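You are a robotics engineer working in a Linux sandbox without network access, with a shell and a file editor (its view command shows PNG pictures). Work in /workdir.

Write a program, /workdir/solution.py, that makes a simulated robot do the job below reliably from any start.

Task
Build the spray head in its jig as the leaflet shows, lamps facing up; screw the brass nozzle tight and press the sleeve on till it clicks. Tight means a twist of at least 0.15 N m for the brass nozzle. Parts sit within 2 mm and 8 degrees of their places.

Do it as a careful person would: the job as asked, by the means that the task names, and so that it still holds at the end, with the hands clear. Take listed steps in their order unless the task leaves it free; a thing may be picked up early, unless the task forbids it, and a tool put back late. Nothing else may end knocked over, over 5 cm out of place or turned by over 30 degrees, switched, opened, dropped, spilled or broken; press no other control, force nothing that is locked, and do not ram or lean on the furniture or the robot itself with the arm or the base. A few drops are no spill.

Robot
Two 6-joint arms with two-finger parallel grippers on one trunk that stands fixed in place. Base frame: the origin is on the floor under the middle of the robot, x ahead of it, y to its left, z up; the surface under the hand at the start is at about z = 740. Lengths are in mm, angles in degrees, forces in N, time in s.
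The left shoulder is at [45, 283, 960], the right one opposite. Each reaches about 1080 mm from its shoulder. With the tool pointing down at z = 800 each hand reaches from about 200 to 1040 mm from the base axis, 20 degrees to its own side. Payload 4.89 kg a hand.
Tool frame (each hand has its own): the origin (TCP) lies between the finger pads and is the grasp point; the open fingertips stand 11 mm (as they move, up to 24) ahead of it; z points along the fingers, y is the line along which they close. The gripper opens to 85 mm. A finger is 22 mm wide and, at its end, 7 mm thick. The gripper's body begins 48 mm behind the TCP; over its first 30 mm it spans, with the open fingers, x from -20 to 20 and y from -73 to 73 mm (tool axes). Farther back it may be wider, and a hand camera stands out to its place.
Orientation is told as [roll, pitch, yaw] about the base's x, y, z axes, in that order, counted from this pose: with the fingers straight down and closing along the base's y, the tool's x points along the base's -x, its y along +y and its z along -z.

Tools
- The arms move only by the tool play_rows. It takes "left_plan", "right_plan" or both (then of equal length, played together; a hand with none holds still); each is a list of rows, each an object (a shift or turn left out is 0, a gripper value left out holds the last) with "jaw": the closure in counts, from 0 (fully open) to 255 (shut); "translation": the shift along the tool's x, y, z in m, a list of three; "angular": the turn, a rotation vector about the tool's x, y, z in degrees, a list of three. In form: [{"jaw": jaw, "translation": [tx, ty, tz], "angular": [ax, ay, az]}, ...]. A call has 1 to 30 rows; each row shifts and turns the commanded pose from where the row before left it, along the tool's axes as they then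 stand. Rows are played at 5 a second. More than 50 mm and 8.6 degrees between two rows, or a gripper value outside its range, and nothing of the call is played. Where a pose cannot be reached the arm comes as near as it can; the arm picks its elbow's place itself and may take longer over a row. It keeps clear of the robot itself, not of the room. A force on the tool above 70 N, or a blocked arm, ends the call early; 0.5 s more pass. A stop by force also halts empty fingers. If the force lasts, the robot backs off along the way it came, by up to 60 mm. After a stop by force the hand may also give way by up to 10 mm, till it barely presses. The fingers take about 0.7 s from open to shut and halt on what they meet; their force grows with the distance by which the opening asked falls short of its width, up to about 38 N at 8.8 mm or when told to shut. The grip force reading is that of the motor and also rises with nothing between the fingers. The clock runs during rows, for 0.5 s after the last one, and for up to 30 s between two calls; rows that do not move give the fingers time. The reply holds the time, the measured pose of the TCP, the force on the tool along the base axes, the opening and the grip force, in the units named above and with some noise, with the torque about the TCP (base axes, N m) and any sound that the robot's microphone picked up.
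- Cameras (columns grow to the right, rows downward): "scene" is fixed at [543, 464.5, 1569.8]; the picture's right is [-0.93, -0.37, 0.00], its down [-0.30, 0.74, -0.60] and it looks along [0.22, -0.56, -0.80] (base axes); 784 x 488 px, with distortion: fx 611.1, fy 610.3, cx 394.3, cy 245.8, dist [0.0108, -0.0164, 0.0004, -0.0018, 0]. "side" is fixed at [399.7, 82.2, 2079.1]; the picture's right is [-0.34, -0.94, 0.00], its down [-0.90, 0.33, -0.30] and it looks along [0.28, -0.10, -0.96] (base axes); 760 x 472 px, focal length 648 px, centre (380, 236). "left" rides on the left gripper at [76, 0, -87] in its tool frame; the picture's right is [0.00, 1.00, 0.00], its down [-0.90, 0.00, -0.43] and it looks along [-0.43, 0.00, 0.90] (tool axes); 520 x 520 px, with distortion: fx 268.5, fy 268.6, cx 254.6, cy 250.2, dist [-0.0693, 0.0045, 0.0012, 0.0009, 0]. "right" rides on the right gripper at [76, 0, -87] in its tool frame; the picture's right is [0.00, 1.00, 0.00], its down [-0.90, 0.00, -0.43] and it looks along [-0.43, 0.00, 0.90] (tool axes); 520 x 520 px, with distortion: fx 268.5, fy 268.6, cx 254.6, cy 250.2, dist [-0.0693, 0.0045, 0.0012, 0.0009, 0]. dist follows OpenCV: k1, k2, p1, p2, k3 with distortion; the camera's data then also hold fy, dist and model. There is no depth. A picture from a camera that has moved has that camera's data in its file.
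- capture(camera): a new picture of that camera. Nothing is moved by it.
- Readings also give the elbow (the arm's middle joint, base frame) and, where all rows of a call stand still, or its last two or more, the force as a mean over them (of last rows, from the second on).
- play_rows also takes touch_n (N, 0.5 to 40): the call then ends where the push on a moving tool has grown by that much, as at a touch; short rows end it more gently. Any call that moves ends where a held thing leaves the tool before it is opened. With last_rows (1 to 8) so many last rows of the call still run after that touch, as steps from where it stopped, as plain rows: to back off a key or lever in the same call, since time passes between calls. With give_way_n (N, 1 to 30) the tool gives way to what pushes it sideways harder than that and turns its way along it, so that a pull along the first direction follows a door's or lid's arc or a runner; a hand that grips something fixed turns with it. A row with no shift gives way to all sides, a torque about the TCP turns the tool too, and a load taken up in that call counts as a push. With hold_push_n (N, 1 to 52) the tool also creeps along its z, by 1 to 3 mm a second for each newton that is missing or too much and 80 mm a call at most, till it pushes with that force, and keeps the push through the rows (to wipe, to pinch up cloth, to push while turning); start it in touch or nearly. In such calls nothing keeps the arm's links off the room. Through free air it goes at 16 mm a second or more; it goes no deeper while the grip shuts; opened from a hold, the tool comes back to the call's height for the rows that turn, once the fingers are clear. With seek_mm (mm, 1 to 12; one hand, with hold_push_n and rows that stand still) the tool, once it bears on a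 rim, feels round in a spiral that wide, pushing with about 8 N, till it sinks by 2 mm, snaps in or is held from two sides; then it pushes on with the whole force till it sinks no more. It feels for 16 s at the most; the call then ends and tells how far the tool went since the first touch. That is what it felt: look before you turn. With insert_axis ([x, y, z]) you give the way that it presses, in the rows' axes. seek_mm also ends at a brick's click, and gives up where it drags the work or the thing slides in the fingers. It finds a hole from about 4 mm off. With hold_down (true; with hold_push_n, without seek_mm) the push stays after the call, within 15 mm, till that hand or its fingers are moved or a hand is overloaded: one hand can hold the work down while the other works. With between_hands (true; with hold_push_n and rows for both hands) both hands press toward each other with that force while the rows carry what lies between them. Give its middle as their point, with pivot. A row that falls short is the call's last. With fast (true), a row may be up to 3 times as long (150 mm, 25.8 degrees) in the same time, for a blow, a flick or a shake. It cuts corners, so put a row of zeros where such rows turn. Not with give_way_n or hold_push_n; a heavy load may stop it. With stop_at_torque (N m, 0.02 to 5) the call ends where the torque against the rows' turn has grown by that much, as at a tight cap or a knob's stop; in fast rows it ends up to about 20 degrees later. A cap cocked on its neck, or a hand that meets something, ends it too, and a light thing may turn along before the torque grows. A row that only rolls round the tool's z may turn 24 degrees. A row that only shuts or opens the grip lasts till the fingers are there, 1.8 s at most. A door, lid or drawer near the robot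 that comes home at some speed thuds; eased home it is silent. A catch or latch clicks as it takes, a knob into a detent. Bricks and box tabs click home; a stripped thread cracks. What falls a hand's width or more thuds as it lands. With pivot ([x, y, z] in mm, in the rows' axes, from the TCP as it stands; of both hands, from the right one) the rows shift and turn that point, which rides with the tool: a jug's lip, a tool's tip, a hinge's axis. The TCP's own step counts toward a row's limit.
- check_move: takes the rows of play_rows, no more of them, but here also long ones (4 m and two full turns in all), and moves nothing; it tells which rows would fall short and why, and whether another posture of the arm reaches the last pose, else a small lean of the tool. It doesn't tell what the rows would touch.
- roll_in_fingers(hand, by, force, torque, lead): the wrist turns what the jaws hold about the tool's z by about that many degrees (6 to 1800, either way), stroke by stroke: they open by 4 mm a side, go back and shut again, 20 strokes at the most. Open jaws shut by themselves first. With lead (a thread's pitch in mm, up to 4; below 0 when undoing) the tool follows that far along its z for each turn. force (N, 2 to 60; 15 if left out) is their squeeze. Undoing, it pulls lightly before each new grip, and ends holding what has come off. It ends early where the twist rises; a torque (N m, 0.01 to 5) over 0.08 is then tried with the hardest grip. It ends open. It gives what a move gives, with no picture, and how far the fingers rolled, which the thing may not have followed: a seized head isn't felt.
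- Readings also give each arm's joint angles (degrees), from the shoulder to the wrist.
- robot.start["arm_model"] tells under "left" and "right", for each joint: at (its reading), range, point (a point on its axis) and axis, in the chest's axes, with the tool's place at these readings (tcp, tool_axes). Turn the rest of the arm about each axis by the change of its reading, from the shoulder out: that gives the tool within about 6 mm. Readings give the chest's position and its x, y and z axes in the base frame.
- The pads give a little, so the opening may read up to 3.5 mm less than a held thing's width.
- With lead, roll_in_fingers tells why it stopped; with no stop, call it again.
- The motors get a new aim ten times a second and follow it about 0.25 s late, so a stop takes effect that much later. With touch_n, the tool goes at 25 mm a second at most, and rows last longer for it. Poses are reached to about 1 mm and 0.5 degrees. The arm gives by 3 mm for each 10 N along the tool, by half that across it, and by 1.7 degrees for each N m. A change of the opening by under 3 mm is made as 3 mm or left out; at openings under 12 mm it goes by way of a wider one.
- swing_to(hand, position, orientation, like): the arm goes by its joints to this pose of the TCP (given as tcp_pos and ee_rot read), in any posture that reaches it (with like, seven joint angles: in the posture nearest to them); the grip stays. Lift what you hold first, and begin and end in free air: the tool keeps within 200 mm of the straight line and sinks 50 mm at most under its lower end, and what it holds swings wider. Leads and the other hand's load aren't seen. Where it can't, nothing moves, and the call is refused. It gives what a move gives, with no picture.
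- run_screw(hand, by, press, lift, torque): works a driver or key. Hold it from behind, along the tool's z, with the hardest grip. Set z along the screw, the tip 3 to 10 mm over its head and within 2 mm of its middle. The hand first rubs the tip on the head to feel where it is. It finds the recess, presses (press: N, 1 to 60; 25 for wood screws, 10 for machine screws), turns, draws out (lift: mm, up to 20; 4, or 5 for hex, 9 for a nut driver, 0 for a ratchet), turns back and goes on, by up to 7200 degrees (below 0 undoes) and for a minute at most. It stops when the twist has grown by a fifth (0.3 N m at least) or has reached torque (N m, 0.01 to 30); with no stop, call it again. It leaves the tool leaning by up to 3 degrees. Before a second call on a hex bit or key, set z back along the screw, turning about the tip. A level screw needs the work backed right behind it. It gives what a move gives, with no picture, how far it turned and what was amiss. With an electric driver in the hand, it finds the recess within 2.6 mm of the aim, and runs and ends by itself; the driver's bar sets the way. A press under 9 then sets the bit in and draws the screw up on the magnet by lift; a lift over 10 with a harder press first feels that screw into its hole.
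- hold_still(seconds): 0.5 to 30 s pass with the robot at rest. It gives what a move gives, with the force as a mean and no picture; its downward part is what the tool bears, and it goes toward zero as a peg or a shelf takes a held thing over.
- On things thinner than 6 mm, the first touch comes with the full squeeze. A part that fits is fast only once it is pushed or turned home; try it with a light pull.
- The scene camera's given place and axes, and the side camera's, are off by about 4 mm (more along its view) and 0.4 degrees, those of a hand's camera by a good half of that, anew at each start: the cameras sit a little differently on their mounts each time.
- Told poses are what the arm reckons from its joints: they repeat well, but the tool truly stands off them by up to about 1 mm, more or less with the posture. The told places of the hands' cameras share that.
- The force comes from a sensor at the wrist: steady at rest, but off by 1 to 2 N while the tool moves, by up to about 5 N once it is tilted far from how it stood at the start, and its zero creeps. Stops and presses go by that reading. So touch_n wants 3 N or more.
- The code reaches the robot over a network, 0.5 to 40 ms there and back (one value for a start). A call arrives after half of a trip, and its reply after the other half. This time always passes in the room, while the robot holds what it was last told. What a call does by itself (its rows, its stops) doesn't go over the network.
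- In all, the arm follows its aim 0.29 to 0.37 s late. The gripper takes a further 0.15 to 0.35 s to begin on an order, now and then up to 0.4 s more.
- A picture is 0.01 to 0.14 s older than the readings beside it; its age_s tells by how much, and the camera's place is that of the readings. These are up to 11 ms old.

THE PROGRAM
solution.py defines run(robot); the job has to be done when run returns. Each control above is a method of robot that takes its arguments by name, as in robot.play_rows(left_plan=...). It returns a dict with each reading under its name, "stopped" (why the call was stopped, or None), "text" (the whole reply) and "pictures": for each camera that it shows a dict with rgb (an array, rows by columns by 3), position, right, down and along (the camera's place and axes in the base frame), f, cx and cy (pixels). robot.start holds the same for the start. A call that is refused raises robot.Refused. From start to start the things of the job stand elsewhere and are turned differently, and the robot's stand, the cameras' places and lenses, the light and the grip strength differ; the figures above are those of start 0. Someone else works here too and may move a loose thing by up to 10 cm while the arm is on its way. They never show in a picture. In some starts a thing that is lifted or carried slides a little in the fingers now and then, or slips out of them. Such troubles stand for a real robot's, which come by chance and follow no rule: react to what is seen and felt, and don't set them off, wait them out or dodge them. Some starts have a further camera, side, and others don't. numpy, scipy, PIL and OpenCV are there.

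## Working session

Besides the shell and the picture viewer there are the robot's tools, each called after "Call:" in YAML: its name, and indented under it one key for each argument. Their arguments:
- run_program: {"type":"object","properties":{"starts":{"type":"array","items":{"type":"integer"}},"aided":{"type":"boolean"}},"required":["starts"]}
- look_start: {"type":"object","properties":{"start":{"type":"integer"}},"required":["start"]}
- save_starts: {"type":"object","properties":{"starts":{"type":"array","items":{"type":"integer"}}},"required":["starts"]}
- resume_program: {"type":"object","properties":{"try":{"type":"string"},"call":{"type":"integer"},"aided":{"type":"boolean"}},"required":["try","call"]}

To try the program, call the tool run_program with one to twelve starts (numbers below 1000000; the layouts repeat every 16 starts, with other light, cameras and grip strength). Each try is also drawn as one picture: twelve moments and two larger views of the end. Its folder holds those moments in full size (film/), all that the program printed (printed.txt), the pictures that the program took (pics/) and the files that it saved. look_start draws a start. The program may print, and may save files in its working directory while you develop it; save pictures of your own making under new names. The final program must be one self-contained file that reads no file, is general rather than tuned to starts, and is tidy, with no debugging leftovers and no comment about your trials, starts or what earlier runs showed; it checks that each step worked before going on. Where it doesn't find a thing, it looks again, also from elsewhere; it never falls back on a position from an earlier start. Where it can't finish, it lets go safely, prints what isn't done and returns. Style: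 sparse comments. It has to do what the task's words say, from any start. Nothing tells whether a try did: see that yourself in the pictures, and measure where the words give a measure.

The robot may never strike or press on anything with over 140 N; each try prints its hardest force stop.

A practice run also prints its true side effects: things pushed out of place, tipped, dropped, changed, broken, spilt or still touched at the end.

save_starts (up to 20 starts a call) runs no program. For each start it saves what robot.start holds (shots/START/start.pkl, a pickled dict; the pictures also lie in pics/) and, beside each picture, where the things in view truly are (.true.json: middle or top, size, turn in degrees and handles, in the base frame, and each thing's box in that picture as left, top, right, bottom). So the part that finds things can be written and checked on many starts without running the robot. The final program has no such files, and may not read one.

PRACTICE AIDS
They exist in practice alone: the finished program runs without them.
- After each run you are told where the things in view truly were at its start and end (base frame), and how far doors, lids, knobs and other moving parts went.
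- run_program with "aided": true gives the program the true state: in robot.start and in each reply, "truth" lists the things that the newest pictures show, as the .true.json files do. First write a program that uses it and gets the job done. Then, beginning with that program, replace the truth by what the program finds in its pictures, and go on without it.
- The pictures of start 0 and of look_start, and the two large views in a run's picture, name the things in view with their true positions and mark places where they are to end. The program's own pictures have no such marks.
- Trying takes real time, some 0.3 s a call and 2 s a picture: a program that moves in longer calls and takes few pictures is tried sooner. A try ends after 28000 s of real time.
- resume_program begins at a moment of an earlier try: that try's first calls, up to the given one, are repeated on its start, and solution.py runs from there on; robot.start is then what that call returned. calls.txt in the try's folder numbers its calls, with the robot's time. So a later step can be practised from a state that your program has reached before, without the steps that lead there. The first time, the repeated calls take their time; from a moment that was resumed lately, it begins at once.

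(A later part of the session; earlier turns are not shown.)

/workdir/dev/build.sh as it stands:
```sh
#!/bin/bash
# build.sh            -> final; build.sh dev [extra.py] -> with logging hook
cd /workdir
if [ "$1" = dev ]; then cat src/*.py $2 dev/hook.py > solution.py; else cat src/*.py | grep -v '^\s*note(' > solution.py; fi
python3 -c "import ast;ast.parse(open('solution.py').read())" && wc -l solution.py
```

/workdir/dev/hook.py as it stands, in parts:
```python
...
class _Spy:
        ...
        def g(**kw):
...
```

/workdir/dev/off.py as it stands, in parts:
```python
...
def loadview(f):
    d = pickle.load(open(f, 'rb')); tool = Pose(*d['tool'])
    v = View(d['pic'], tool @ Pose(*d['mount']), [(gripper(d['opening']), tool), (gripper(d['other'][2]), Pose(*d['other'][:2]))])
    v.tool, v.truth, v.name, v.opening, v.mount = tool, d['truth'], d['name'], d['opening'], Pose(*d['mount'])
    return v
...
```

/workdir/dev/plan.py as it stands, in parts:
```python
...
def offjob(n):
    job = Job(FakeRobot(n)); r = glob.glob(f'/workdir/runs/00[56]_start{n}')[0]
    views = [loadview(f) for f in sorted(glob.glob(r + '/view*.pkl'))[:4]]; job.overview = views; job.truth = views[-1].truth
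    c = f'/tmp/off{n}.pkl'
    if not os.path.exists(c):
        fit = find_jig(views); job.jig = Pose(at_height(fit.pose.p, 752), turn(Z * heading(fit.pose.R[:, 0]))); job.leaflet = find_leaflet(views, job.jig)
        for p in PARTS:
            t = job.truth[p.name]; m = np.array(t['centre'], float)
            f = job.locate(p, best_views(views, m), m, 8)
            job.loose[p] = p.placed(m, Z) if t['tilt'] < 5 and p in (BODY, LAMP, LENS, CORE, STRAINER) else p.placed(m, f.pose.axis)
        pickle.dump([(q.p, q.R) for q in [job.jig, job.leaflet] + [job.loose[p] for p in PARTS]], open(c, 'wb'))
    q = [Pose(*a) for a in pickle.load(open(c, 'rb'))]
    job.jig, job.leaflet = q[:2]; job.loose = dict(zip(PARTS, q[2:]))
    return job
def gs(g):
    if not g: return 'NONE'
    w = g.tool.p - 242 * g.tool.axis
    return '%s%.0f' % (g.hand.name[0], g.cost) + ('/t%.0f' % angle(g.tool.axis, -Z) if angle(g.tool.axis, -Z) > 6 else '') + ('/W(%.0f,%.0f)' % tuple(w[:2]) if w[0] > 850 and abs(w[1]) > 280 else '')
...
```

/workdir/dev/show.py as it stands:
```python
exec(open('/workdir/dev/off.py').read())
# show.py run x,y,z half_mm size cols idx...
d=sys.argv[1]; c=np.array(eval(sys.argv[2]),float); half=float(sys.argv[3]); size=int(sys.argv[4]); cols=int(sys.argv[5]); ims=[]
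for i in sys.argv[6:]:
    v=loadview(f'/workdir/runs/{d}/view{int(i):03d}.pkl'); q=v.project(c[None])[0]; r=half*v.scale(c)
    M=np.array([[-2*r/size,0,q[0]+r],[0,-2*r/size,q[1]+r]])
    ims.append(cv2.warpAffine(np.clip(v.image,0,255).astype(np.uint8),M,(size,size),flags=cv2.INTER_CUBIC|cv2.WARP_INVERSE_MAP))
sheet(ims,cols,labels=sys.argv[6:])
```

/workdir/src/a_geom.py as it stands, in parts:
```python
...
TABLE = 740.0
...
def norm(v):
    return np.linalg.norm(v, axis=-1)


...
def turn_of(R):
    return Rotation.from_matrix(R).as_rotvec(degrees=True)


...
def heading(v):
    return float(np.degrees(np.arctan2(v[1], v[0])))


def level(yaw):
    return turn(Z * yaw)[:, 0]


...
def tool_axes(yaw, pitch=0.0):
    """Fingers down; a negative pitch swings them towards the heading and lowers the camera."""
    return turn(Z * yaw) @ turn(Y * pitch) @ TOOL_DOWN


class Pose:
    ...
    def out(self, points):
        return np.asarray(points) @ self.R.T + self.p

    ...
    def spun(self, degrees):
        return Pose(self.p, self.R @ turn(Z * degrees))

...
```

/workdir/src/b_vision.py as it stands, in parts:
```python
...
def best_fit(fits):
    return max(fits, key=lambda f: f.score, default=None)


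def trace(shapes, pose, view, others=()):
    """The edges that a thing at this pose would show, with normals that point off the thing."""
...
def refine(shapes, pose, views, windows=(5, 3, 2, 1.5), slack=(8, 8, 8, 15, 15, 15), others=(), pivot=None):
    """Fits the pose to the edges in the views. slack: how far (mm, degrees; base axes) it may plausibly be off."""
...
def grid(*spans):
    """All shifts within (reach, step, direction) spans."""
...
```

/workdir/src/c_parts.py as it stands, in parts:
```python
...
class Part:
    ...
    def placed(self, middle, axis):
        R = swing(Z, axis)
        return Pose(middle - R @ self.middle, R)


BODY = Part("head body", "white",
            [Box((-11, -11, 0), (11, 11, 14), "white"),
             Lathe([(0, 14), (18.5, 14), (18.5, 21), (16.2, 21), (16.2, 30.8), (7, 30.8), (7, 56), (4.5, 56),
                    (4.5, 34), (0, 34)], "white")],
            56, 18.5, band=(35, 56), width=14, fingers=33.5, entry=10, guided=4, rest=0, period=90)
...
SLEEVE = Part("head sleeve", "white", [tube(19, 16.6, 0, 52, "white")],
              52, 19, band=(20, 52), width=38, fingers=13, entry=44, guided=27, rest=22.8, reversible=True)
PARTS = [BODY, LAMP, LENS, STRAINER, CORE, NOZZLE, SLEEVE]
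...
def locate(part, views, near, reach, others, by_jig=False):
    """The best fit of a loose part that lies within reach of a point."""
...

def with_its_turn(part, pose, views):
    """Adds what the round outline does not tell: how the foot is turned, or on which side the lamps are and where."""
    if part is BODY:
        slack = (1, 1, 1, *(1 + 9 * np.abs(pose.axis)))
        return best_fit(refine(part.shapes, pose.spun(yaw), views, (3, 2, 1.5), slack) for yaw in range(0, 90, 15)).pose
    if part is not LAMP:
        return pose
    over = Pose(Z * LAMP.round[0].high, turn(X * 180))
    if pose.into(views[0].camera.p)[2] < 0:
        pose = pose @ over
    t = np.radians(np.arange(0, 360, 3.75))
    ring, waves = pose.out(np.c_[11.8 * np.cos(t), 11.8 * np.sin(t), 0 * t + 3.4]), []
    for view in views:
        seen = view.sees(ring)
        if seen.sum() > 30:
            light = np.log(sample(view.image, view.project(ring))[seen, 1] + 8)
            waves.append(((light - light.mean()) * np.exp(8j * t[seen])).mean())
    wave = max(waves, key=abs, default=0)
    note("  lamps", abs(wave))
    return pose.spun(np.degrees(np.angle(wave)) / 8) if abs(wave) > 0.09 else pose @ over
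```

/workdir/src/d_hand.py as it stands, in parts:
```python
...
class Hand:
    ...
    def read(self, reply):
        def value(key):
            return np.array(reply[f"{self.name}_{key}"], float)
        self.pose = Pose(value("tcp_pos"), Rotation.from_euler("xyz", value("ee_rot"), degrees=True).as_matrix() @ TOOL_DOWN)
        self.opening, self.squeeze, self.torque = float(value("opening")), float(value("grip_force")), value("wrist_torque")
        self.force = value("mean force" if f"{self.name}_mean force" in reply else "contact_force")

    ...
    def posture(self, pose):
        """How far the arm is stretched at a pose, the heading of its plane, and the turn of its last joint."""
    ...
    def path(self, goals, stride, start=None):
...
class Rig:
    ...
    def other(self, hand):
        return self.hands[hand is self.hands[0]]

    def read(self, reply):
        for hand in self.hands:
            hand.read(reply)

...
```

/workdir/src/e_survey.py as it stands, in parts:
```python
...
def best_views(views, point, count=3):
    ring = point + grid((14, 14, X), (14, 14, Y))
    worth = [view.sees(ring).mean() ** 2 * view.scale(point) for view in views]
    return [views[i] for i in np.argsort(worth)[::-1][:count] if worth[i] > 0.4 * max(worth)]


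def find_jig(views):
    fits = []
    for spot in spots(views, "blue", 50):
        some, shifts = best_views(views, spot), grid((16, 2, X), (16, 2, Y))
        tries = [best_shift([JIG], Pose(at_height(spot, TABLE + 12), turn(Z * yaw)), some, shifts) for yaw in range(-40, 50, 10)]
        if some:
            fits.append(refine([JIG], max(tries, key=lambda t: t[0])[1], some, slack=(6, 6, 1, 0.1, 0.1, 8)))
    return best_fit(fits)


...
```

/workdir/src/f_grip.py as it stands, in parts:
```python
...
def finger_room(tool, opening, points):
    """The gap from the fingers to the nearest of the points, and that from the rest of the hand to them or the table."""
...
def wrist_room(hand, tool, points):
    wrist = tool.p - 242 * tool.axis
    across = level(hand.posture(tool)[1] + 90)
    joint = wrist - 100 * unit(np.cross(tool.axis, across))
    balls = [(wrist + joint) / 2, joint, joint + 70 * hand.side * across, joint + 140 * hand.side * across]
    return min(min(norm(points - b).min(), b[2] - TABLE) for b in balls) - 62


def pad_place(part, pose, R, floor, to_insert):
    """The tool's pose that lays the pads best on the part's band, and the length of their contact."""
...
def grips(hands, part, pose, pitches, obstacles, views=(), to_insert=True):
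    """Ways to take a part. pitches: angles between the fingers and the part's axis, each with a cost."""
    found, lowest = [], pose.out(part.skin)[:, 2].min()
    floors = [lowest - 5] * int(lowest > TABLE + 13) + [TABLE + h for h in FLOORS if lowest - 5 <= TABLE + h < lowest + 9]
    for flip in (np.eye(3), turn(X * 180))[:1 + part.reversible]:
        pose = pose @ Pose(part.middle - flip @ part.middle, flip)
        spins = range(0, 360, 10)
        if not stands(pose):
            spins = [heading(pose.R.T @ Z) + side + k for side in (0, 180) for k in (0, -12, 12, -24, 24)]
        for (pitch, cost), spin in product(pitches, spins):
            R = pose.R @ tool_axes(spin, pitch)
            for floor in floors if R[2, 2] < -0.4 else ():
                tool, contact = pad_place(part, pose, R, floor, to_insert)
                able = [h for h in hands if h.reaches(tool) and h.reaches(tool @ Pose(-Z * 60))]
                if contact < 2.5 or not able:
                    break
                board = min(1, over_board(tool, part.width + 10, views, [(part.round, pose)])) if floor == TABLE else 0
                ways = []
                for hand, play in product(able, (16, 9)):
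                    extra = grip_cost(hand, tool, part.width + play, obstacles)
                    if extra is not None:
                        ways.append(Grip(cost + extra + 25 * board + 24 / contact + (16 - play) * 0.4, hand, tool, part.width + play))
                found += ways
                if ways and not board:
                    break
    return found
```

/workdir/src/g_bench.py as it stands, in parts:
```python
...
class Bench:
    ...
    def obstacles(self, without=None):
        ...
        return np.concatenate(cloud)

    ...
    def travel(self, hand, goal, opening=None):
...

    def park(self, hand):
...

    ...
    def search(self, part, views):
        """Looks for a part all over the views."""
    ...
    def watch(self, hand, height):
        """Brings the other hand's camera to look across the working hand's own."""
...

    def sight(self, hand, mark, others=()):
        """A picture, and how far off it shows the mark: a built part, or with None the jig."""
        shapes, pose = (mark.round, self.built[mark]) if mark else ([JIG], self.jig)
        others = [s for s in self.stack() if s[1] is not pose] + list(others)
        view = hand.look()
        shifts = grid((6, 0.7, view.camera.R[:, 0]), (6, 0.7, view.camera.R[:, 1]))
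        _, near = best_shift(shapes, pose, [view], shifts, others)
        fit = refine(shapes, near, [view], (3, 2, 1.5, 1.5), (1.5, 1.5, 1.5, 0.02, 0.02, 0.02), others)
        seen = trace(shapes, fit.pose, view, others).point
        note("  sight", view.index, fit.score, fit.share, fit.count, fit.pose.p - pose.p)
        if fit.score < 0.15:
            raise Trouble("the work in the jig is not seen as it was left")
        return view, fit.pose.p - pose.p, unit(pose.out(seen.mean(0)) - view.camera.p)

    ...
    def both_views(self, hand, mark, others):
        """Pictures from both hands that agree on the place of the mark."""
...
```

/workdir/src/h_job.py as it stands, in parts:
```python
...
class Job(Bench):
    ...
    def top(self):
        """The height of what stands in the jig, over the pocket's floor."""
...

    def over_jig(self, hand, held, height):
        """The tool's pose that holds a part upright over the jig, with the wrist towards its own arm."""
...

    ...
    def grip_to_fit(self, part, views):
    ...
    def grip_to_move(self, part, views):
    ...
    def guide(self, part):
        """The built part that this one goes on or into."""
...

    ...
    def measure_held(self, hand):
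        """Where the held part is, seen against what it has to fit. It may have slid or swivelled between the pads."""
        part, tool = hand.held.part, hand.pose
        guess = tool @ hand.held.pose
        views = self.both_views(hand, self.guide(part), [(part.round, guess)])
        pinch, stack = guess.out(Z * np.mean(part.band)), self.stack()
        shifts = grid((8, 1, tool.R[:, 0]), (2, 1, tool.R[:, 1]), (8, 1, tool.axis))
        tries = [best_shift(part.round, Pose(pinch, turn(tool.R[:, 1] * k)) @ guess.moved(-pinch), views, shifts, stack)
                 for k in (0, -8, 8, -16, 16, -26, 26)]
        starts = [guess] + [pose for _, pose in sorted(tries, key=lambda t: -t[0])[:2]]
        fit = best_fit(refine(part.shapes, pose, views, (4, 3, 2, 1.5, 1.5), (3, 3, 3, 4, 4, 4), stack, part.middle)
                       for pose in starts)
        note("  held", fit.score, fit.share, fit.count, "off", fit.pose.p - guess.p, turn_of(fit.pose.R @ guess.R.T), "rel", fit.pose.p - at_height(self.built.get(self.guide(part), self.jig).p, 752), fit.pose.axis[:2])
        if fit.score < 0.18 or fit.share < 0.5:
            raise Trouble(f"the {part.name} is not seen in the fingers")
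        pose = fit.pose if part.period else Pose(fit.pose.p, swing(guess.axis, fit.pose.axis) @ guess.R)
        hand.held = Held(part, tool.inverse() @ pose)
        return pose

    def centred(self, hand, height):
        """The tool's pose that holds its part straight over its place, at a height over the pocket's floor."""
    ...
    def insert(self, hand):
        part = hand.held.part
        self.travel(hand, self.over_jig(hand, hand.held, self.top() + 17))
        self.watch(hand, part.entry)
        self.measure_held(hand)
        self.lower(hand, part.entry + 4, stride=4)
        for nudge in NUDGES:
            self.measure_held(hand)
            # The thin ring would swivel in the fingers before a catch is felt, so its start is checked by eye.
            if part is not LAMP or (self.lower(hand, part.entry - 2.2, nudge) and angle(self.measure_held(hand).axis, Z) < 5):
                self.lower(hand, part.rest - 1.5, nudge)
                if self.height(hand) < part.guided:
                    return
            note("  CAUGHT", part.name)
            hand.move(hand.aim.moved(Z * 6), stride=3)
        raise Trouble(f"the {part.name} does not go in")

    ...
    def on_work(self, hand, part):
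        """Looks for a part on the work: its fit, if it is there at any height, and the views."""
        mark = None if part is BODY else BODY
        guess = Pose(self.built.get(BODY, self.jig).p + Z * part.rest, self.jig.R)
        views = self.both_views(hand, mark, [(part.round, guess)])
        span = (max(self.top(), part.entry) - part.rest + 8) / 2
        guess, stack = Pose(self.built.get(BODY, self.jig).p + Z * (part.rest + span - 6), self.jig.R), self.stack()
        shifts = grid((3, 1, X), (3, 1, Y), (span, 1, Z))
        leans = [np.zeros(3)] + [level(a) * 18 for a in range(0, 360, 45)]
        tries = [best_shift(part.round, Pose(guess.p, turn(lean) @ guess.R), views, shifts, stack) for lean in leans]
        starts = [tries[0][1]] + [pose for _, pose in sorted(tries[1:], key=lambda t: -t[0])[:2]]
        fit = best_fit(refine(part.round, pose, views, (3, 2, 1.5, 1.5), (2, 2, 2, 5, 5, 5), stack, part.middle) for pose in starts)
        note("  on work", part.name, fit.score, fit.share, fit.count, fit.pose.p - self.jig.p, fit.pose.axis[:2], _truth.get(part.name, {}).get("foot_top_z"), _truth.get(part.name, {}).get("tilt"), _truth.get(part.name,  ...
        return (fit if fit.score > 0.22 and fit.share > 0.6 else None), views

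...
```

View /tmp/b.png

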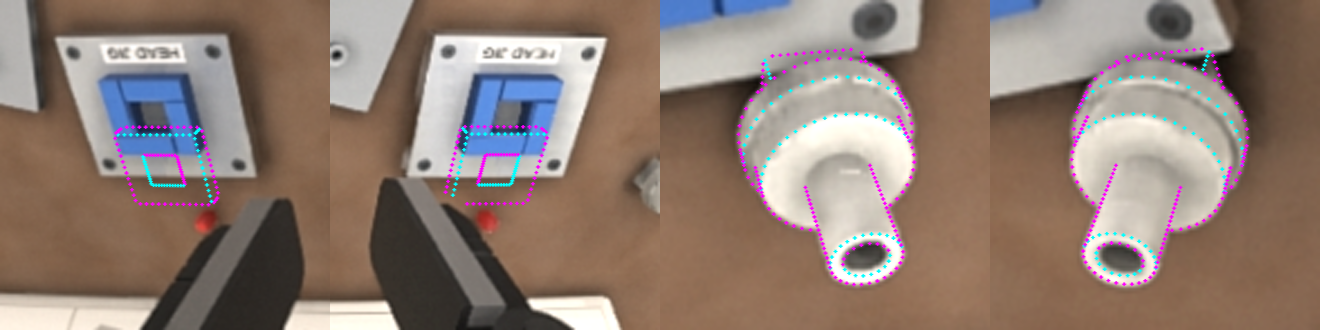

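```bash
cd /workdir; cat > dev/sub.py <<'E'
def sub(f, a, b):
    f='/workdir/'+f; s=open(f).read(); assert s.count(a)==1,(f,a,s.count(a)); open(f,'w').write(s.replace(a,b))
E
python3 - <<'E'
exec(open('/workdir/dev/sub.py').read())
sub('src/e_survey.py','grid((16, 2, X), (16, 2, Y))','grid((36, 2, X), (36, 2, Y))')
sub('src/c_parts.py','''        slack = (1, 1, 1, *(1 + 9 * np.abs(pose.axis)))
        return best_fit(refine(part.shapes, pose.spun(yaw), views, (3, 2, 1.5), slack) for yaw in range(0, 90, 15)).pose
''','''        slack = (0.2, 0.2, 0.2, *(0.2 + 3 * np.abs(pose.axis)))
        return best_fit(refine(part.shapes[:1], pose.spun(yaw), views, (2, 1.5), slack, [(part.round, pose), *others])
                        for yaw in range(0, 90, 6)).pose
''')
sub('src/c_parts.py','def with_its_turn(part, pose, views):','def with_its_turn(part, pose, views, others=()):')
sub('src/g_bench.py','''        fit = refine(shapes, near, [view], (3, 2, 1.5, 1.5), (1.5, 1.5, 1.5, 0.02, 0.02, 0.02), others)
''','''        fit = best_fit(refine(shapes, start, [view], windows, (1.5, 1.5, 1.5, 0.02, 0.02, 0.02), others)
                       for start, windows in ((near, (3, 2, 1.5, 1.5)), (pose, (3, 2, 1.5, 1.5)), (pose, (7, 5, 3, 2, 1.5))))
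''')
sub('src/h_job.py','''self.both_views(hand, self.guide(part), [(part.round, guess)])''','''self.both_views(hand, self.guide(part), [(part.shapes, guess)])''')
sub('src/h_job.py','''        fit = best_fit(refine(part.shapes, pose, views, (4, 3, 2, 1.5, 1.5), (3, 3, 3, 4, 4, 4), stack, part.middle)
                       for pose in starts)
''','''        fit = best_fit(refine(part.shapes, pose, views, (4, 3, 2, 1.5, 1.5), (3, 3, 3, 4, 4, 4), stack, part.middle)
                       for pose in starts)
        if part is BODY:
            fit = refine(part.shapes, with_its_turn(part, fit.pose, views, stack), views, (2, 1.5, 1.5), (1, 1, 1, 1, 1, 4), stack)
''')
sub('src/h_job.py','''        self.travel(hand, self.over_jig(hand, hand.held, self.top() + 17))
        self.watch(hand, part.entry)
        self.measure_held(hand)
''','''        for _ in range(2):
            self.park(self.rig.other(hand))
            self.travel(hand, self.over_jig(hand, hand.held, self.top() + 17))
            self.watch(hand, part.entry)
            self.measure_held(hand)
            if norm(turn_of(self.centred(hand, 0).R @ hand.aim.R.T)) < 12:
                break
''')
sub('src/h_job.py','''        views = self.both_views(hand, mark, [(part.round, guess)])''','''        views = self.both_views(hand, mark, [(part.shapes, guess)])''')
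sub('dev/plan.py','''            f = job.locate(p, best_views(views, m), m, 8)
''','''            f = job.locate(p, best_views(views, m) or views, m, 8)
''')
sub('dev/plan.py',"'/view*.pkl'))[:4]]","'/view*.pkl'))]")
E
rm /tmp/off*.pkl; (OMP_NUM_THREADS=1 python3 dev/plan.py 3 8 9 10 11 > /tmp/p0.txt 2>&1 &  OMP_NUM_THREADS=1 python3 dev/plan.py 12 13 14 15 > /tmp/p1.txt 2>&1; wait); cat /tmp/p0.txt /tmp/p1.txt; ls runs/005_start3/*.pkl | wc -l; dev/build.sh dev
cat > dev/sum.py <<'E'
import sys,glob,re
# sum.py prefix [pattern]: compact account of each run
for d in sorted(glob.glob('/workdir/runs/%s*'%sys.argv[1]), key=lambda s:int(s.split('start')[1])):
    L=open(d+'/trace.txt').read().split('\n'); out=[]
    for l in L:
        if '# gripped' in l: pass
        m=re.search(r'# grip (\S+)',l)
        if m: out.append('|g'+m[1].split('.')[0])
        if 'CAUGHT' in l: out.append('C')
        if 'set down' in l: out.append('SETDOWN')
        if '# search' in l and out: out.append('S:'+l.split()[3][:4])
        m=re.search(r'on work (.*?) (0\.\d+) (\S+) \d+ \[\s*(\S+)\s+(\S+)\s+(\S+)\s*\]',l)
        if m: out.append('%s %s/%s z%.1f'%(m[1].split()[-1] if 'ring' not in m[1] else m[1][:4],m[2][1:],m[3].lstrip('0'),float(m[6])))
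        if 'TROUBLE' in l: out.append('!!'+l.split('TROUBLE')[1])
        m=re.search(r"'fingers rolled': (\S+),",l)
        if m: out.append('roll'+m[1][:-2]+('T' if 'torque asked' in l else ''))
        m=re.search(r"'heard': '(.*?)'",l)
        if m: out.append('<'+m[1]+'>')
        if ' STOP ' in l and 'touch' not in l.split(' STOP ')[1] and 'torque asked' not in l: out.append('STOP['+l.split()[0]+':'+l.split(' STOP ')[1][:90]+']')
    print(d.split('/')[-1],' '.join(out))
E
```

```text
3 [783.  -7.] body:l2 ring:l5 ring:l3 iner:l3 core:l8/t12 zzle:r4/t42 eeve:r2/t35 19s
8 [832.  45.] body:l2 ring:l6 ring:l3 iner:r9/t12 core:r7/t12 zzle:r5/t46 eeve:NONE(move NONE) 13s
9 [782.  -5.] body:l1 ring:l5 ring:l3 iner:l3 core:r4 zzle:r13/t38 eeve:r10/t49 22s
10 [ 783. -106.] body:l9/t12 ring:l5 ring:l3 iner:r3 core:r5 zzle:r2/t42/W(893,-446) eeve:r4/t38 21s
11 [832. -55.] body:l9/t12 ring:l9/t12 ring:l7/t12 iner:r10/t12 core:r3 zzle:r14/t42 eeve:r3/t38 13s
12 [683.  -5.] body:l2 ring:l5 ring:l3 iner:r3 core:l3 zzle:r3/t45 eeve:r1/t44 23s
13 [832.  93.] body:l6/t12 ring:l5 ring:l3/W(869,310) iner:l3 core:l4 zzle:r24/t44 eeve:l5/t44 20s
14 [780. -56.] body:l3 ring:l5 ring:l3 iner:l3 core:r3 zzle:l13/t44 eeve:r2/t44 25s
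15 [731.  96.] body:l3 ring:l5 ring:l3 iner:l3 core:l3 zzle:r24/t52 eeve:l17/t33 21s
4
1520 solution.py
```

```bash
cd /workdir; cat > /tmp/t3.py <<'E'
import sys; sys.argv=sys.argv[:1]
exec(open('/workdir/dev/plan.py').read())
job=offjob(8); print(job.truth['head sleeve'], job.leaflet.p, heading(job.leaflet.R[:,1]), job.loose[SLEEVE].out(SLEEVE.middle), job.loose[SLEEVE].axis)
v=best_views(job.overview, job.loose[SLEEVE].p)
print('early', gs(job.grip_to_fit(SLEEVE,v)), gs(job.grip_to_move(SLEEVE,v)))
pose=job.loose[SLEEVE]
for stage in (0,1):
  if stage:
    for p in PARTS[:6]: del job.loose[p]; job.built[p]=Pose(job.jig.p+Z*p.rest)
  pts=job.obstacles(SLEEVE)
  for side in (0,180):
   for k in (-24,0,24):
    for pitch in (-135,-120,-105,-90,-75,-60,-45,45,60,75,90,105,120,135):
      R=pose.R@tool_axes(heading(pose.R.T@Z)+side+k,pitch)
      if R[2,2]>-0.4: continue
      tool,c=pad_place(SLEEVE,pose,R,TABLE,False)
      po=[np.round(h.posture(tool))[[0,2]] for h in job.hands]
      if any(p[0]<815 and abs(p[1])<185 for p in po):
        print(stage,side,k,pitch,c,po,np.round(np.min([finger_room(tool@Pose(-Z*b),47,pts) for b in (0,25,55)],axis=0)),[round(wrist_room(h,tool,pts)) for h in job.hands])
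E
python3 /tmp/t3.py | cut -c1-150 | awk 'NR<3 || /^1 /'; python3 dev/show.py 006_start8 "(900,44,750)" 150 440 3 0 1 2
```

```text
{'name': 'head sleeve', 'centre': [944.0, 44.0, 759.0], 'size': [38.0, 38.0, 52.0], 'yaw': 13.0, 'tilt': 90, 'foot_top_z': [740.0, 778.0]} [1004.39   
early NONE NONE
1 0 -24 75 17.0 [array([ 781., -105.]), array([1020., -157.])] [ 25. -17.] [91, 84]
1 0 -24 90 20.0 [array([766., -98.]), array([ 962., -143.])] [25. 13.] [124, 87]
1 0 -24 105 21.0 [array([761., -92.]), array([ 907., -133.])] [25. 14.] [110, 80]
1 0 -24 120 21.0 [array([766., -88.]), array([ 858., -125.])] [24. 13.] [91, 84]
1 0 -24 135 19.0 [array([780., -84.]), array([ 818., -120.])] [24.  2.] [80, 81]
1 180 -24 -135 19.0 [array([780.,  96.]), array([818.,  60.])] [24.  2.] [80, 81]
1 180 -24 -120 21.0 [array([766.,  92.]), array([858.,  55.])] [24. 13.] [91, 84]
1 180 -24 -105 21.0 [array([761.,  88.]), array([907.,  47.])] [25. 14.] [110, 80]
1 180 -24 -90 20.0 [array([766.,  82.]), array([962.,  37.])] [25. 13.] [124, 87]
1 180 -24 -75 17.0 [array([781.,  75.]), array([1020.,   23.])] [25.  9.] [91, 84]
```

View /tmp/b.png

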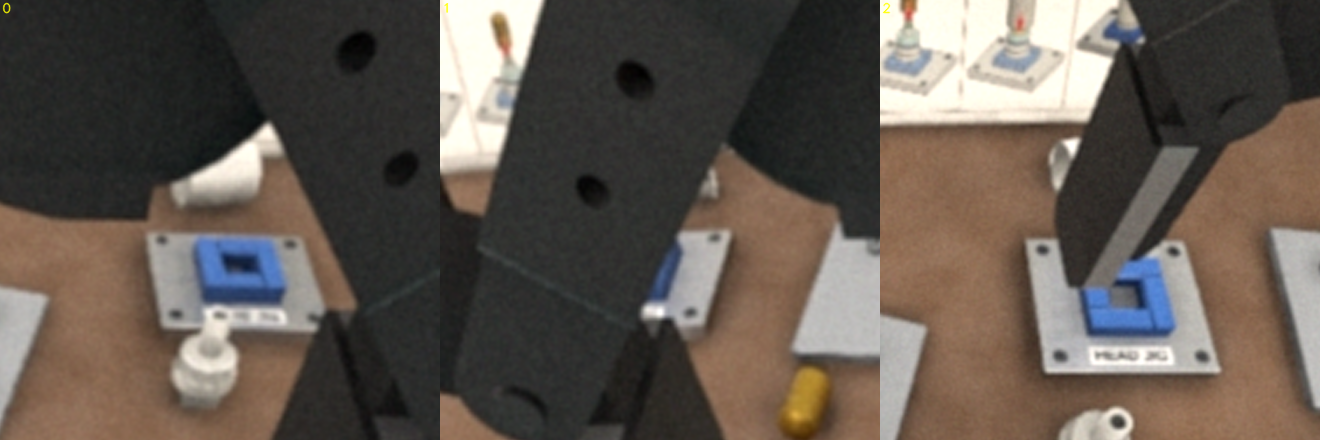

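```bash
cd /workdir; python3 - <<'E'
exec(open('/workdir/dev/sub.py').read())
sub('src/f_grip.py','found, lowest = [], pose.out(part.skin)[:, 2].min()','found, lowest = [], max(pose.out(part.skin)[:, 2].min(), TABLE)')
E
cat > /tmp/t3.py <<'E'
import sys; sys.argv=sys.argv[:1]
exec(open('/workdir/dev/plan.py').read())
job=offjob(8); print(job.leaflet.p, job.loose[SLEEVE].out(SLEEVE.middle), job.loose[SLEEVE].axis)
job.loose[SLEEVE]=SLEEVE.placed(np.array([944,44,759.]),level(103))
v=best_views(job.overview, job.loose[SLEEVE].p)
for p in PARTS[:6]: del job.loose[p]; job.built[p]=Pose(job.jig.p+Z*p.rest)
print(gs(job.grip_to_fit(SLEEVE,v)), gs(job.grip_to_move(SLEEVE,v)))
E
python3 /tmp/t3.py; dev/build.sh dev
```

```text
[1004.39   84.54  740.  ] [944.  44. 759.] [ 0.34  0.72 -0.6 ]
l4/t45 l8/t30
1520 solution.py
```

Call:
run_program:
  starts: [2,8,13,15]
  aided: true

```text
start 2: the program ran to its end; ended at 477 s after 187 calls; force stops 0; side effects: none; picture: runs/011_start2/film.png
truly, at the start (base frame, mm): head body middle [798.0, 128.0, 768.0], turned 174.0 degrees; lamp ring middle [618.0, 241.0, 760.0], turned -67.0 degrees; lens ring middle [654.0, 341.0, 756.0], turned -67.0 degrees; strainer middle [620.0, 379.0, 746.0], turned -149.0 degrees; swirl core middle [852.0, -61.0, 749.0], turned -27.0 degrees; brass nozzle middle [679.0, 6.0, 755.0], turned 137.0 degrees; head sleeve middle [585.0, 76.0, 759.0], turned 150.0 degrees; kitting board middle [680.0, -83.0, 747.0], turned -82.0 degrees; kitting board middle [637.0, 290.0, 752.0], turned -67.0 degrees
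truly, at the end (base frame, mm): head body middle [733.0, 95.0, 780.0], turned -180.0 degrees; lamp ring middle [733.0, 94.0, 786.0], turned -45.0 degrees; lens ring middle [733.0, 95.0, 792.0], turned -86.0 degrees; strainer middle [733.0, 95.0, 805.0], turned 117.0 degrees; swirl core middle [733.0, 95.0, 821.0], turned -8.0 degrees; brass nozzle middle [733.0, 95.0, 818.0], turned -169.0 degrees; head sleeve middle [733.0, 95.0, 800.0], turned 170.0 degrees; kitting board middle [637.0, 290.0, 752.0], turned -67.0 degrees; kitting board middle [680.0, -83.0, 747.0], turned -82.0 degrees
Trying again: the head sleeve is not seen in its place.
The spray head is built.

start 8: the program ran to its end; ended at 486 s after 199 calls; force stops 0; side effects: none; picture: runs/011_start8/film.png
truly, at the start (base frame, mm): head body middle [733.0, 82.0, 768.0], turned 179.0 degrees; lamp ring middle [726.0, 235.0, 760.0], turned -106.0 degrees; lens ring middle [817.0, 289.0, 756.0], turned -106.0 degrees; strainer middle [963.0, -172.0, 752.0], turned -74.0 degrees; swirl core middle [775.0, -165.0, 757.0], turned -44.0 degrees; brass nozzle middle [705.0, -86.0, 751.0], turned -119.0 degrees; head sleeve middle [944.0, 44.0, 759.0], turned 13.0 degrees; kitting board middle [771.0, 261.0, 752.0], turned -106.0 degrees; kitting board middle [824.0, -149.0, 747.0], turned -95.0 degrees
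truly, at the end (base frame, mm): head body middle [833.0, 45.0, 780.0], turned -180.0 degrees; lamp ring middle [834.0, 45.0, 786.0], turned -45.0 degrees; lens ring middle [834.0, 45.0, 792.0], turned -125.0 degrees; strainer middle [833.0, 45.0, 805.0], turned -59.0 degrees; swirl core middle [834.0, 45.0, 821.0], turned -29.0 degrees; brass nozzle middle [833.0, 45.0, 818.0], turned -177.0 degrees; head sleeve middle [833.0, 45.0, 800.0], turned 169.0 degrees; kitting board middle [771.0, 261.0, 752.0], turned -106.0 degrees
Trying again: the lamp ring is not seen in the fingers.
The spray head is built.

start 13: the program ran to its end; ended at 350 s after 132 calls; force stops 1, the hardest at 100 N; side effects: none; picture: runs/011_start13/film.png
truly, at the start (base frame, mm): head body middle [946.0, 189.0, 768.0], turned -72.0 degrees; lamp ring middle [797.0, 232.0, 760.0], turned -90.0 degrees; lens ring middle [869.0, 310.0, 756.0], turned -90.0 degrees; strainer middle [759.0, 79.0, 752.0], turned 57.0 degrees; swirl core middle [722.0, 215.0, 749.0], turned -102.0 degrees; brass nozzle middle [900.0, 41.0, 751.0], turned -50.0 degrees; head sleeve middle [683.0, 70.0, 759.0], turned -74.0 degrees; kitting board middle [833.0, 270.0, 752.0], turned -90.0 degrees; kitting board middle [833.0, -80.0, 747.0], turned -90.0 degrees
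truly, at the end (base frame, mm): head body middle [554.0, 75.0, 756.0], turned 43.0 degrees; lamp ring middle [620.0, -550.0, 743.0], turned 90.0 degrees; lens ring middle [869.0, 310.0, 756.0], turned -90.0 degrees; strainer middle [759.0, 79.0, 752.0], turned 57.0 degrees; swirl core middle [722.0, 215.0, 749.0], turned -102.0 degrees; brass nozzle middle [900.0, 41.0, 751.0], turned -50.0 degrees; head sleeve middle [683.0, 70.0, 759.0], turned -74.0 degrees
Trying again: the lamp ring is not seen in its place.
Trying again: the work in the jig is not seen as it was left.
Trying again: the work in the jig is not seen as it was left.
Trying again: the left arm did not get to its place.
Trying again: the left arm did not get to its place.
Trying again: a part slipped out of the fingers.
Trying again: the lamp ring is nowhere to be seen.
Not done: fit the lamp ring; fit the lens ring; fit the strainer; fit the swirl core; fit the brass nozzle; screw the brass nozzle tight; fit the head sleeve; press the head sleeve on.

start 15: the program ran to its end; ended at 545 s after 218 calls; force stops 1, the hardest at 70 N; side effects: head bench sleeves tipped; head bench sleeves broken; head bench sleeves was pushed out of place; picture: runs/011_start15/film.png
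truly, at the start (base frame, mm): head body middle [764.0, 417.0, 768.0], turned 3.0 degrees; lamp ring middle [709.0, 235.0, 760.0], turned -91.0 degrees; lens ring middle [782.0, 312.0, 756.0], turned -91.0 degrees; strainer middle [635.0, 153.0, 752.0], turned 92.0 degrees; swirl core middle [591.0, 111.0, 749.0], turned 87.0 degrees; brass nozzle middle [682.0, -25.0, 755.0], turned 82.0 degrees; head sleeve middle [840.0, 29.0, 758.0], turned -141.0 degrees; kitting board middle [726.0, -114.0, 747.0], turned -82.0 degrees; kitting board middle [745.0, 272.0, 752.0], turned -91.0 degrees
truly, at the end (base frame, mm): head body middle [733.0, 95.0, 780.0], turned 0.0 degrees; lamp ring middle [733.0, 95.0, 786.0], turned -136.0 degrees; lens ring middle [733.0, 95.0, 792.0], turned -106.0 degrees; strainer middle [733.0, 94.0, 805.0], turned 97.0 degrees; swirl core middle [733.0, 94.0, 821.0], turned 90.0 degrees; brass nozzle middle [733.0, 95.0, 818.0], turned -151.0 degrees; head sleeve middle [733.0, 95.0, 800.0], turned 31.0 degrees; kitting board middle [745.0, 272.0, 752.0], turned -91.0 degrees
Trying again: the right arm did not get to its place.
Trying again: the right arm did not get to its place.
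Trying again: the right arm did not get to its place.
The spray head is built.
```

```bash
cd /workdir; python3 dev/sum.py 011; cat > dev/tr.sh <<'E'
#!/bin/bash
# tr.sh run from_call to_call
awk -v a=$2 -v b=$3 '/^[0-9]/{n=$1} n>=a && n<=b' /workdir/runs/$1/trace.txt | grep -v capture | sed -e 's/play_rows //' -e 's/ T\[[^]]*\]//g' -e 's/ g[0-9.]*\( \|$\)/ /' -e 's/stopped in row//' -e "s/{'touch_n': \([0-9]*\)}/t\1/" -e 's/  */ /g' -e 's/, /,/g' | cut -c1-${4:-170}
E
chmod +x dev/tr.sh; n=$(grep -n "inspect lamp" runs/011_start13/trace.txt | head -1 | cut -d: -f1); sed -n "$((n-2))p" runs/011_start13/trace.txt | cut -c1-20
```

```text
011_start2 |g2 body .5/.98 z-0.3 |g5 lamp .41/.8 z31.8 |g3 lens .5/.99 z35.9 |g4 strainer .53/.93 z40.9 |g3 core .51/1.0 z59.9 |g14 nozzle .48/.92 z49.1 roll1050 roll42T nozzle .36/.93 z44.8 |g2 sleeve .26/.6 z18.2 !! the head sleeve is not seen in its place sleeve .5/.89 z23.2 <snap> STOP[186:stopped in row 4 (left hand): the held thing left the tool EXTRA {'stopped in row 4 (left ]
011_start8 |g2 body .42/.93 z-0.1 |g5 !! the lamp ring is not seen in the fingers SETDOWN |g5 lamp .36/.77 z32.0 |g3 lens .48/.98 z35.9 |g8 strainer .4/.97 z41.0 |g7 core .43/.98 z59.9 |g4 nozzle .4/.93 z49.5 roll1050 roll38T nozzle .32/.79 z45.0 |g3 sleeve .43/.95 z23.9 <snap> STOP[198:stopped in row 3 (left hand): the held thing left the tool EXTRA {'stopped in row 3 (left ]
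011_start13 |g6 body .46/.96 z-0.3 |g5 lamp .46/.87 z28.4 !! the lamp ring is not seen in its place lamp .44/.82 z28.0 |g7 !! the work in the jig is not seen as it was left SETDOWN |g5 !! the work in the jig is not seen as it was left SETDOWN !! the left arm did not get to its place SETDOWN STOP[87:stopped in row 2 (left hand): the force on the tool passed its limit at 100 N (the reading] !! the left arm did not get to its place SETDOWN STOP[88:stopped in row 3 (left hand): the held thing left the tool EXTRA {'stops so far': '1, the ] !! a part slipped out of the fingers S:ring S:ring S:ring S:[(0. S:core S:nozz S:slee S:ring S:ring S:[(0. S:core S:nozz S:slee S:ring S:ring S:[(0. S:core S:nozz S:slee S:ring S:ring S:[(0. S:core S:nozz S:slee !! the lamp ring is nowhere to be seen
011_start15 |g2 C C C body .43/.97 z-0.1 |g5 lamp .41/.82 z32.0 |g3 lens .51/.96 z35.8 |g3 strainer .46/.97 z40.8 |g3 core .58/1.0 z59.8 |g18 nozzle .42/.94 z49.5 roll1050 roll45T nozzle .38/.8 z44.8 <crack> STOP[166:stopped in row 16 (right hand): the force on the tool passed its limit at 70 N (the readin] !! the right arm did not get to its place !! the right arm did not get to its place !! the right arm did not get to its place S:slee S:slee S:slee S:slee |g17 sleeve .39/.93 z23.1 <snap> STOP[217:stopped in row 1 (left hand): the held thing left the tool EXTRA {'stops so far': '1, the ]
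32 t76.9 play_rows  
```

```bash
cd /workdir; dev/tr.sh 011_start13 36 88 150 | grep -v "sight .* 0\.[3-6]" | head -70; echo; dev/tr.sh 011_start15 163 170 220
```

```text
36 t86.1 t6 l n9 [797.2,232.8,781.4] [-0.4,0.2,30.2] F[-0.1,0.1,-0.2] o48.3 
37 t87.5 l n2 [797.2,232.8,781.5] [-0.4,0.2,30.2] F[0.1,0.2,-0.1] o31.5 
 # gripped 31.5 40.5 -0.81
38 t88.9 l n4 [796.9,232.8,811.5] [-0.4,0.2,30.2] F[0.1,-0.5,-0.6] o31.5 
39 t91.3 l n8 [833.7,93.5,846.9] [-0.1,0.0,-14.6] F[0.6,0.2,0.2] o31.5 
40 t95.0 r n14 [802.5,15.4,854.7] [-0.1,-34.8,70.6] F[1.0,-2.9,0.0] o85.3 
 # held 0.46 0.85 191 off [ 0.87 -0.21 -0.01] [ 1.22 -0.55 0.14] rel [ 0.67 -0.39 72.26] [-0.01 -0.02]
43 t98.4 t5 l n6 [833.9,94.3,835.1] [-1.5,0.0,-14.7] F[0.3,0.1,-0.7] o31.5 
 # lowered 60 60.37 -0.3 False
 # held 0.47 0.85 191 off [ 0.1 0.05 -0.21] [ 0.06 -0.36 -0.01] rel [ 0.43 -0.26 60.17] [-0.01 0. ]
46 t101.8 t5 l n6 [834.1,94.4,828.7] [-1.5,0.5,-14.7] F[0.5,-0.1,-0.4] o31.5 
 # lowered 53.8 53.76 0.3 False
 # held 0.47 0.86 163 off [ 0.06 -0.06 -0.53] [ 0.05 -0.41 0.06] rel [ 0.68 -0.41 53.23] [-0.01 -0. ]
49 t107.0 t5 l n16 [834.1,95.9,807.3] [-1.5,0.9,-14.7] F[-0.1,0.5,3.5] o31.5 
 # lowered 29.5 31.83 3.9 False
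50 t108.5 l n2 [833.0,96.1,804.8] [-1.5,0.9,-14.7] F[0.1,-0.6,-0.2] o43.3 
51 t110.1 l n5 [834.5,96.8,859.9] [-1.5,0.9,-14.7] F[-0.1,-0.3,-0.9] o43.3 
 # on work lamp ring 0.46 0.87 23 [ 0.49 0.21 28.35] [0.05 0.23] [784.0,788.0] 0 -135.0
 # lamps 0.15
 # TROUBLE the lamp ring is not seen in its place
54 t115.1 r n14 [470.5,-399.4,981.1] [0.0,-0.1,0.1] F[-1.0,-0.1,0.0] o85.3 
55 t116.7 l n2 [832.4,95.1,872.6] [0.0,-0.1,-13.5] F[0.1,0.4,-0.3] o84.8 
56 t120.2 r n14 [805.2,15.0,855.8] [0.2,-34.7,71.2] F[0.4,-3.3,0.9] o85.3 
 # on work lamp ring 0.44 0.82 22 [ 0.62 0.21 28.03] [0.04 0.24] [784.0,788.0] 0 -135.0
 # lamps 0.16
 # grip 7.73
59 t128.2 r n14 [469.6,-400.0,977.6] [0.4,-0.2,-0.1] F[0.1,0.4,-0.2] o85.3 
60 t131.6 l n14 [836.0,108.9,834.3] [-0.5,14.3,77.6] F[-0.7,-0.7,0.6] o48.1 
 # pregrasp left 7.73 35 0.5 1.0 [-1.54 0.22 0. ] at [832. 95. 782.] ax [0.04 0.24 0.97] err [-0.9 -0.7 -4.2]
62 t134.2 t6 l n9 [833.4,100.5,801.4] [-0.5,14.3,77.6] F[0.1,-0.2,0.0] o48.1 
63 t135.9 l n2 [833.5,100.4,801.6] [-0.6,14.3,77.4] F[0.2,-0.6,0.8] o31.9 
 # gripped 31.9 41.1 -0.39
64 t137.3 l n4 [833.2,100.3,831.4] [-0.6,14.3,77.4] F[-0.4,-0.6,-0.4] o31.9 
65 t141.0 l n15 [832.7,95.2,847.7] [0.1,0.0,-9.8] F[0.4,-0.2,-0.5] o31.9 
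66 t144.8 r n15 [809.4,14.1,855.2] [-0.2,-34.8,75.4] F[0.8,-3.4,0.7] o85.3 
 # TROUBLE the work in the jig is not seen as it was left
 # set down lamp ring 89.96 -0.04 [560. 130. 740.]
68 t149.0 r n15 [469.4,-400.2,980.8] [0.2,-0.1,0.1] F[-0.4,1.0,0.3] o85.3 
69 t152.1 l n12 [560.4,130.2,791.9] [0.0,0.3,72.9] F[-0.6,-0.2,3.6] o31.9 
70 t153.1 t4 l n10 [560.6,130.1,792.0] [0.0,0.3,72.8] F[-0.1,0.0,1.0] o31.9 STOP 2 (left hand): touch EXTRA {'stopped in row 2 (left hand)': "the forc
71 t154.7 l n2 [560.6,130.1,792.0] [0.0,0.3,73.3] F[0.0,-0.3,-0.9] o43.7 
72 t156.3 l n5 [560.2,130.2,846.9] [0.0,0.3,73.3] F[0.0,-0.5,-0.2] o43.7 
73 t160.0 l n15 [558.0,193.1,854.9] [0.2,-20.0,-16.8] F[0.6,-1.5,-0.5] o85.3 
75 t161.6 l n4 [523.9,78.5,854.7] [0.2,-19.9,-16.8] F[0.3,-0.3,0.3] o85.3 
 # inspect lamp ring left 0.36 0.67 at [563. 137. 775.] ax [-0.03 -0.03 1. ] err [-0.5 -0.4 0.9] -16.73
 # lamps 0.23
 # grip 5.96
77 t168.7 l n9 [561.1,134.8,830.1] [0.4,-2.3,23.4] F[-0.5,-0.7,-0.2] o48.1 
 # pregrasp left 5.96 35 0.39 0.69 [0.7 0.3 0. ] at [563. 137. 775.] ax [-0.03 -0.03 1. ] err [ 0.2 -0.1 0.9]
79 t171.3 t6 l n9 [562.7,136.8,795.8] [0.4,-2.3,23.9] F[0.0,-0.2,-0.1] o48.1 
80 t173.5 l n2 [562.1,136.9,794.8] [0.4,-2.2,23.9] F[0.2,-0.2,-0.1] o30.4 
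 # gripped 30.4 41.0 0.19
81 t174.9 l n4 [562.4,136.9,824.9] [0.5,-2.2,23.9] F[-0.2,-0.2,-0.5] o30.4 
82 t177.2 l n8 [832.5,94.8,846.1] [-0.1,0.0,-14.5] F[-0.3,-0.4,-0.3] o30.4 
83 t180.7 r n14 [802.7,15.9,855.6] [0.1,-34.8,70.4] F[0.5,-2.8,0.7] o85.3 
 # sight 31 0.06 0.14 80 [ 3.8 -4.73 2.18]
 # TROUBLE the work in the jig is not seen as it was left
 # set down lamp ring 89.99 -0.01 [560. 130. 740.]
85 t184.6 r n14 [470.1,-400.0,979.8] [0.3,-0.3,0.2] F[-0.4,0.6,0.6] o85.3 
86 t187.9 l n13 [564.0,129.3,818.7] [0.3,-0.9,73.3] F[-0.4,1.6,64.2] o30.4 
 # TROUBLE the left arm did not get to its place
 # set down lamp ring 89.99 -0.01 [560. 130. 740.]
87 t188.8 l n3 [564.1,130.1,817.3] [0.3,-0.9,73.5] F[0.5,-0.1,0.3] o30.4 STOP 2 (left hand): the force on the tool passed its limit at 100 N (the read
 # TROUBLE the left arm did not get to its place
 # set down lamp ring 89.99 -0.01 [560. 130. 740.]
88 t190.6 l n3 [561.4,128.3,797.4] [-0.1,-0.2,73.1] F[1.3,0.0,4.0] o17.6 STOP 3 (left hand): the held thing left the tool EXTRA {'stops so far': '1,th
 # TROUBLE a part slipped out of the fingers

 # sight 67 0.5 0.84 44 [-0.1 0.52 3.34]
 # sight 68 0.48 0.94 53 [-2.1 -0.06 1.06]
 # on work brass nozzle 0.38 0.8 172 [-0.35 -0.36 44.83] [-0.01 0.01] [797.0,839.0] 0 -153.0
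165 t404.9 l n11 [469.0,398.7,980.0] [0.1,-0.2,-0.1] F[0.0,-0.4,-0.1] o84.7 
166 t408.8 r n16 [999.5,-441.4,854.1] [-0.3,-16.3,-15.3] F[0.4,0.1,0.1] o84.7 STOP 16 (right hand): the force on the tool passed its limit at 70 N (the readings are from after the stop) EXTRA {'heard': 'crack','stops so 
 # TROUBLE the right arm did not get to its place
167 t409.8 r n2 [1010.7,-450.2,854.5] [-0.3,-19.1,-16.4] F[-44.0,6.1,0.7] o85.8 EXTRA {'stops so far': '1,the hardest at 70 N'}
 # TROUBLE the right arm did not get to its place
168 t410.9 r n2 [1019.4,-452.2,854.7] [0.2,-19.6,-14.3] F[-52.3,3.5,0.9] o85.8 EXTRA {'stops so far': '1,the hardest at 70 N'}
170 t412.5 r n4 [1012.4,-568.7,856.1] [0.1,-21.2,-9.9] F[-11.3,5.4,1.7] o84.0 EXTRA {'stops so far': '1,the hardest at 70 N'}
 # TROUBLE the right arm did not get to its place
```

```bash
cd /workdir; grep "search head sleeve\|# jig" runs/011_start15/trace.txt | head -3 | cut -c1-250; grep hold_push runs/011_start*/trace.txt | sed 's/.*trace.txt//' | cut -c1-150; cat > /tmp/t4.py <<'E'
exec(open('/workdir/dev/off.py').read())
ims=[]
for n in (15,10,12):
    s=pickle.load(open(f'shots/{n}/start.pkl','rb')); ims.append(cv2.resize(np.array(s['pictures']['scene']['rgb']),(440,274),interpolation=cv2.INTER_AREA))
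for r,i in (('011_start15',1),('011_start15',0),('011_start13',1)):
    ims.append(cv2.resize(np.clip(loadview(f'runs/{r}/view{i:03d}.pkl').image,0,255).astype(np.uint8)[::-1,::-1],(440,440),interpolation=cv2.INTER_AREA))
W=np.vstack([np.hstack(ims[:3]),np.hstack(ims[3:])]); cv2.imwrite('/tmp/b.png',W[:,:,::-1])
P=[]
for n in range(16):
    r=glob.glob(f'/workdir/runs/00[56]_start{n}')[0]; t=pickle.load(open(sorted(glob.glob(r+'/view*.pkl'))[-1],'rb'))['truth']
    jig=pickle.load(open(f'/tmp/off{n}.pkl','rb'))[0][0] if os.path.exists(f'/tmp/off{n}.pkl') else None
    P+=[t[p.name]['centre'][:2] for p in PARTS]
P=np.array(P); print(P.min(0),P.max(0)); print(P[P[:,1]<-250])
E
python3 /tmp/t4.py
```

```text
   # jig [732.69  95.75 752.  ] 0.51 leaflet [890.69 175.75 740.  ]
   # search head sleeve [(0.22, 0.45), (0.55, 1.0), (0.56, 0.74), (0.27, 0.5), (0.3, 0.56)] at [1027. -515.  756.] ax [ 0.78  0.62 -0.  ] err [ 187.1 -544.1   -1.9]
   # search head sleeve [(0.24, 0.34), (0.16, 0.3), (0.34, 0.5), (0.34, 0.54), (0.15, 0.44)] at [ 917. -585.  772.] ax [-0.    1.   -0.09] err [  77.4 -614.3   14. ]
:216 t541.3 play_rows {'hold_push_n': 32} l n10 [734.1, 95.5, 848.6] [-0.4, -0.3, -15.4] F[-5.9, 2.3, 30.9] T[0.02, 0.2, -0.05] o32.9 g5.6 EXTRA {'hea
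:185 t473.2 play_rows {'hold_push_n': 32} l n10 [734.5, 93.9, 849.2] [0.1, -0.6, -15.6] F[-5.8, 1.4, 34.0] T[0.0, 0.4, -0.06] o29.1 g5.4 EXTRA {'heard
:197 t481.8 play_rows {'hold_push_n': 32} l n10 [834.0, 45.1, 849.2] [0.1, -0.5, -17.0] F[-5.8, 1.7, 31.1] T[-0.18, 0.19, -0.02] o30.0 g10.0 EXTRA {'h
[ 415. -421.] [969. 435.]
[[ 630. -372.]
 [ 797. -304.]
 [ 810. -421.]
 [ 796. -298.]
 [ 785. -300.]
 [ 647. -322.]
 [ 697. -379.]]
```

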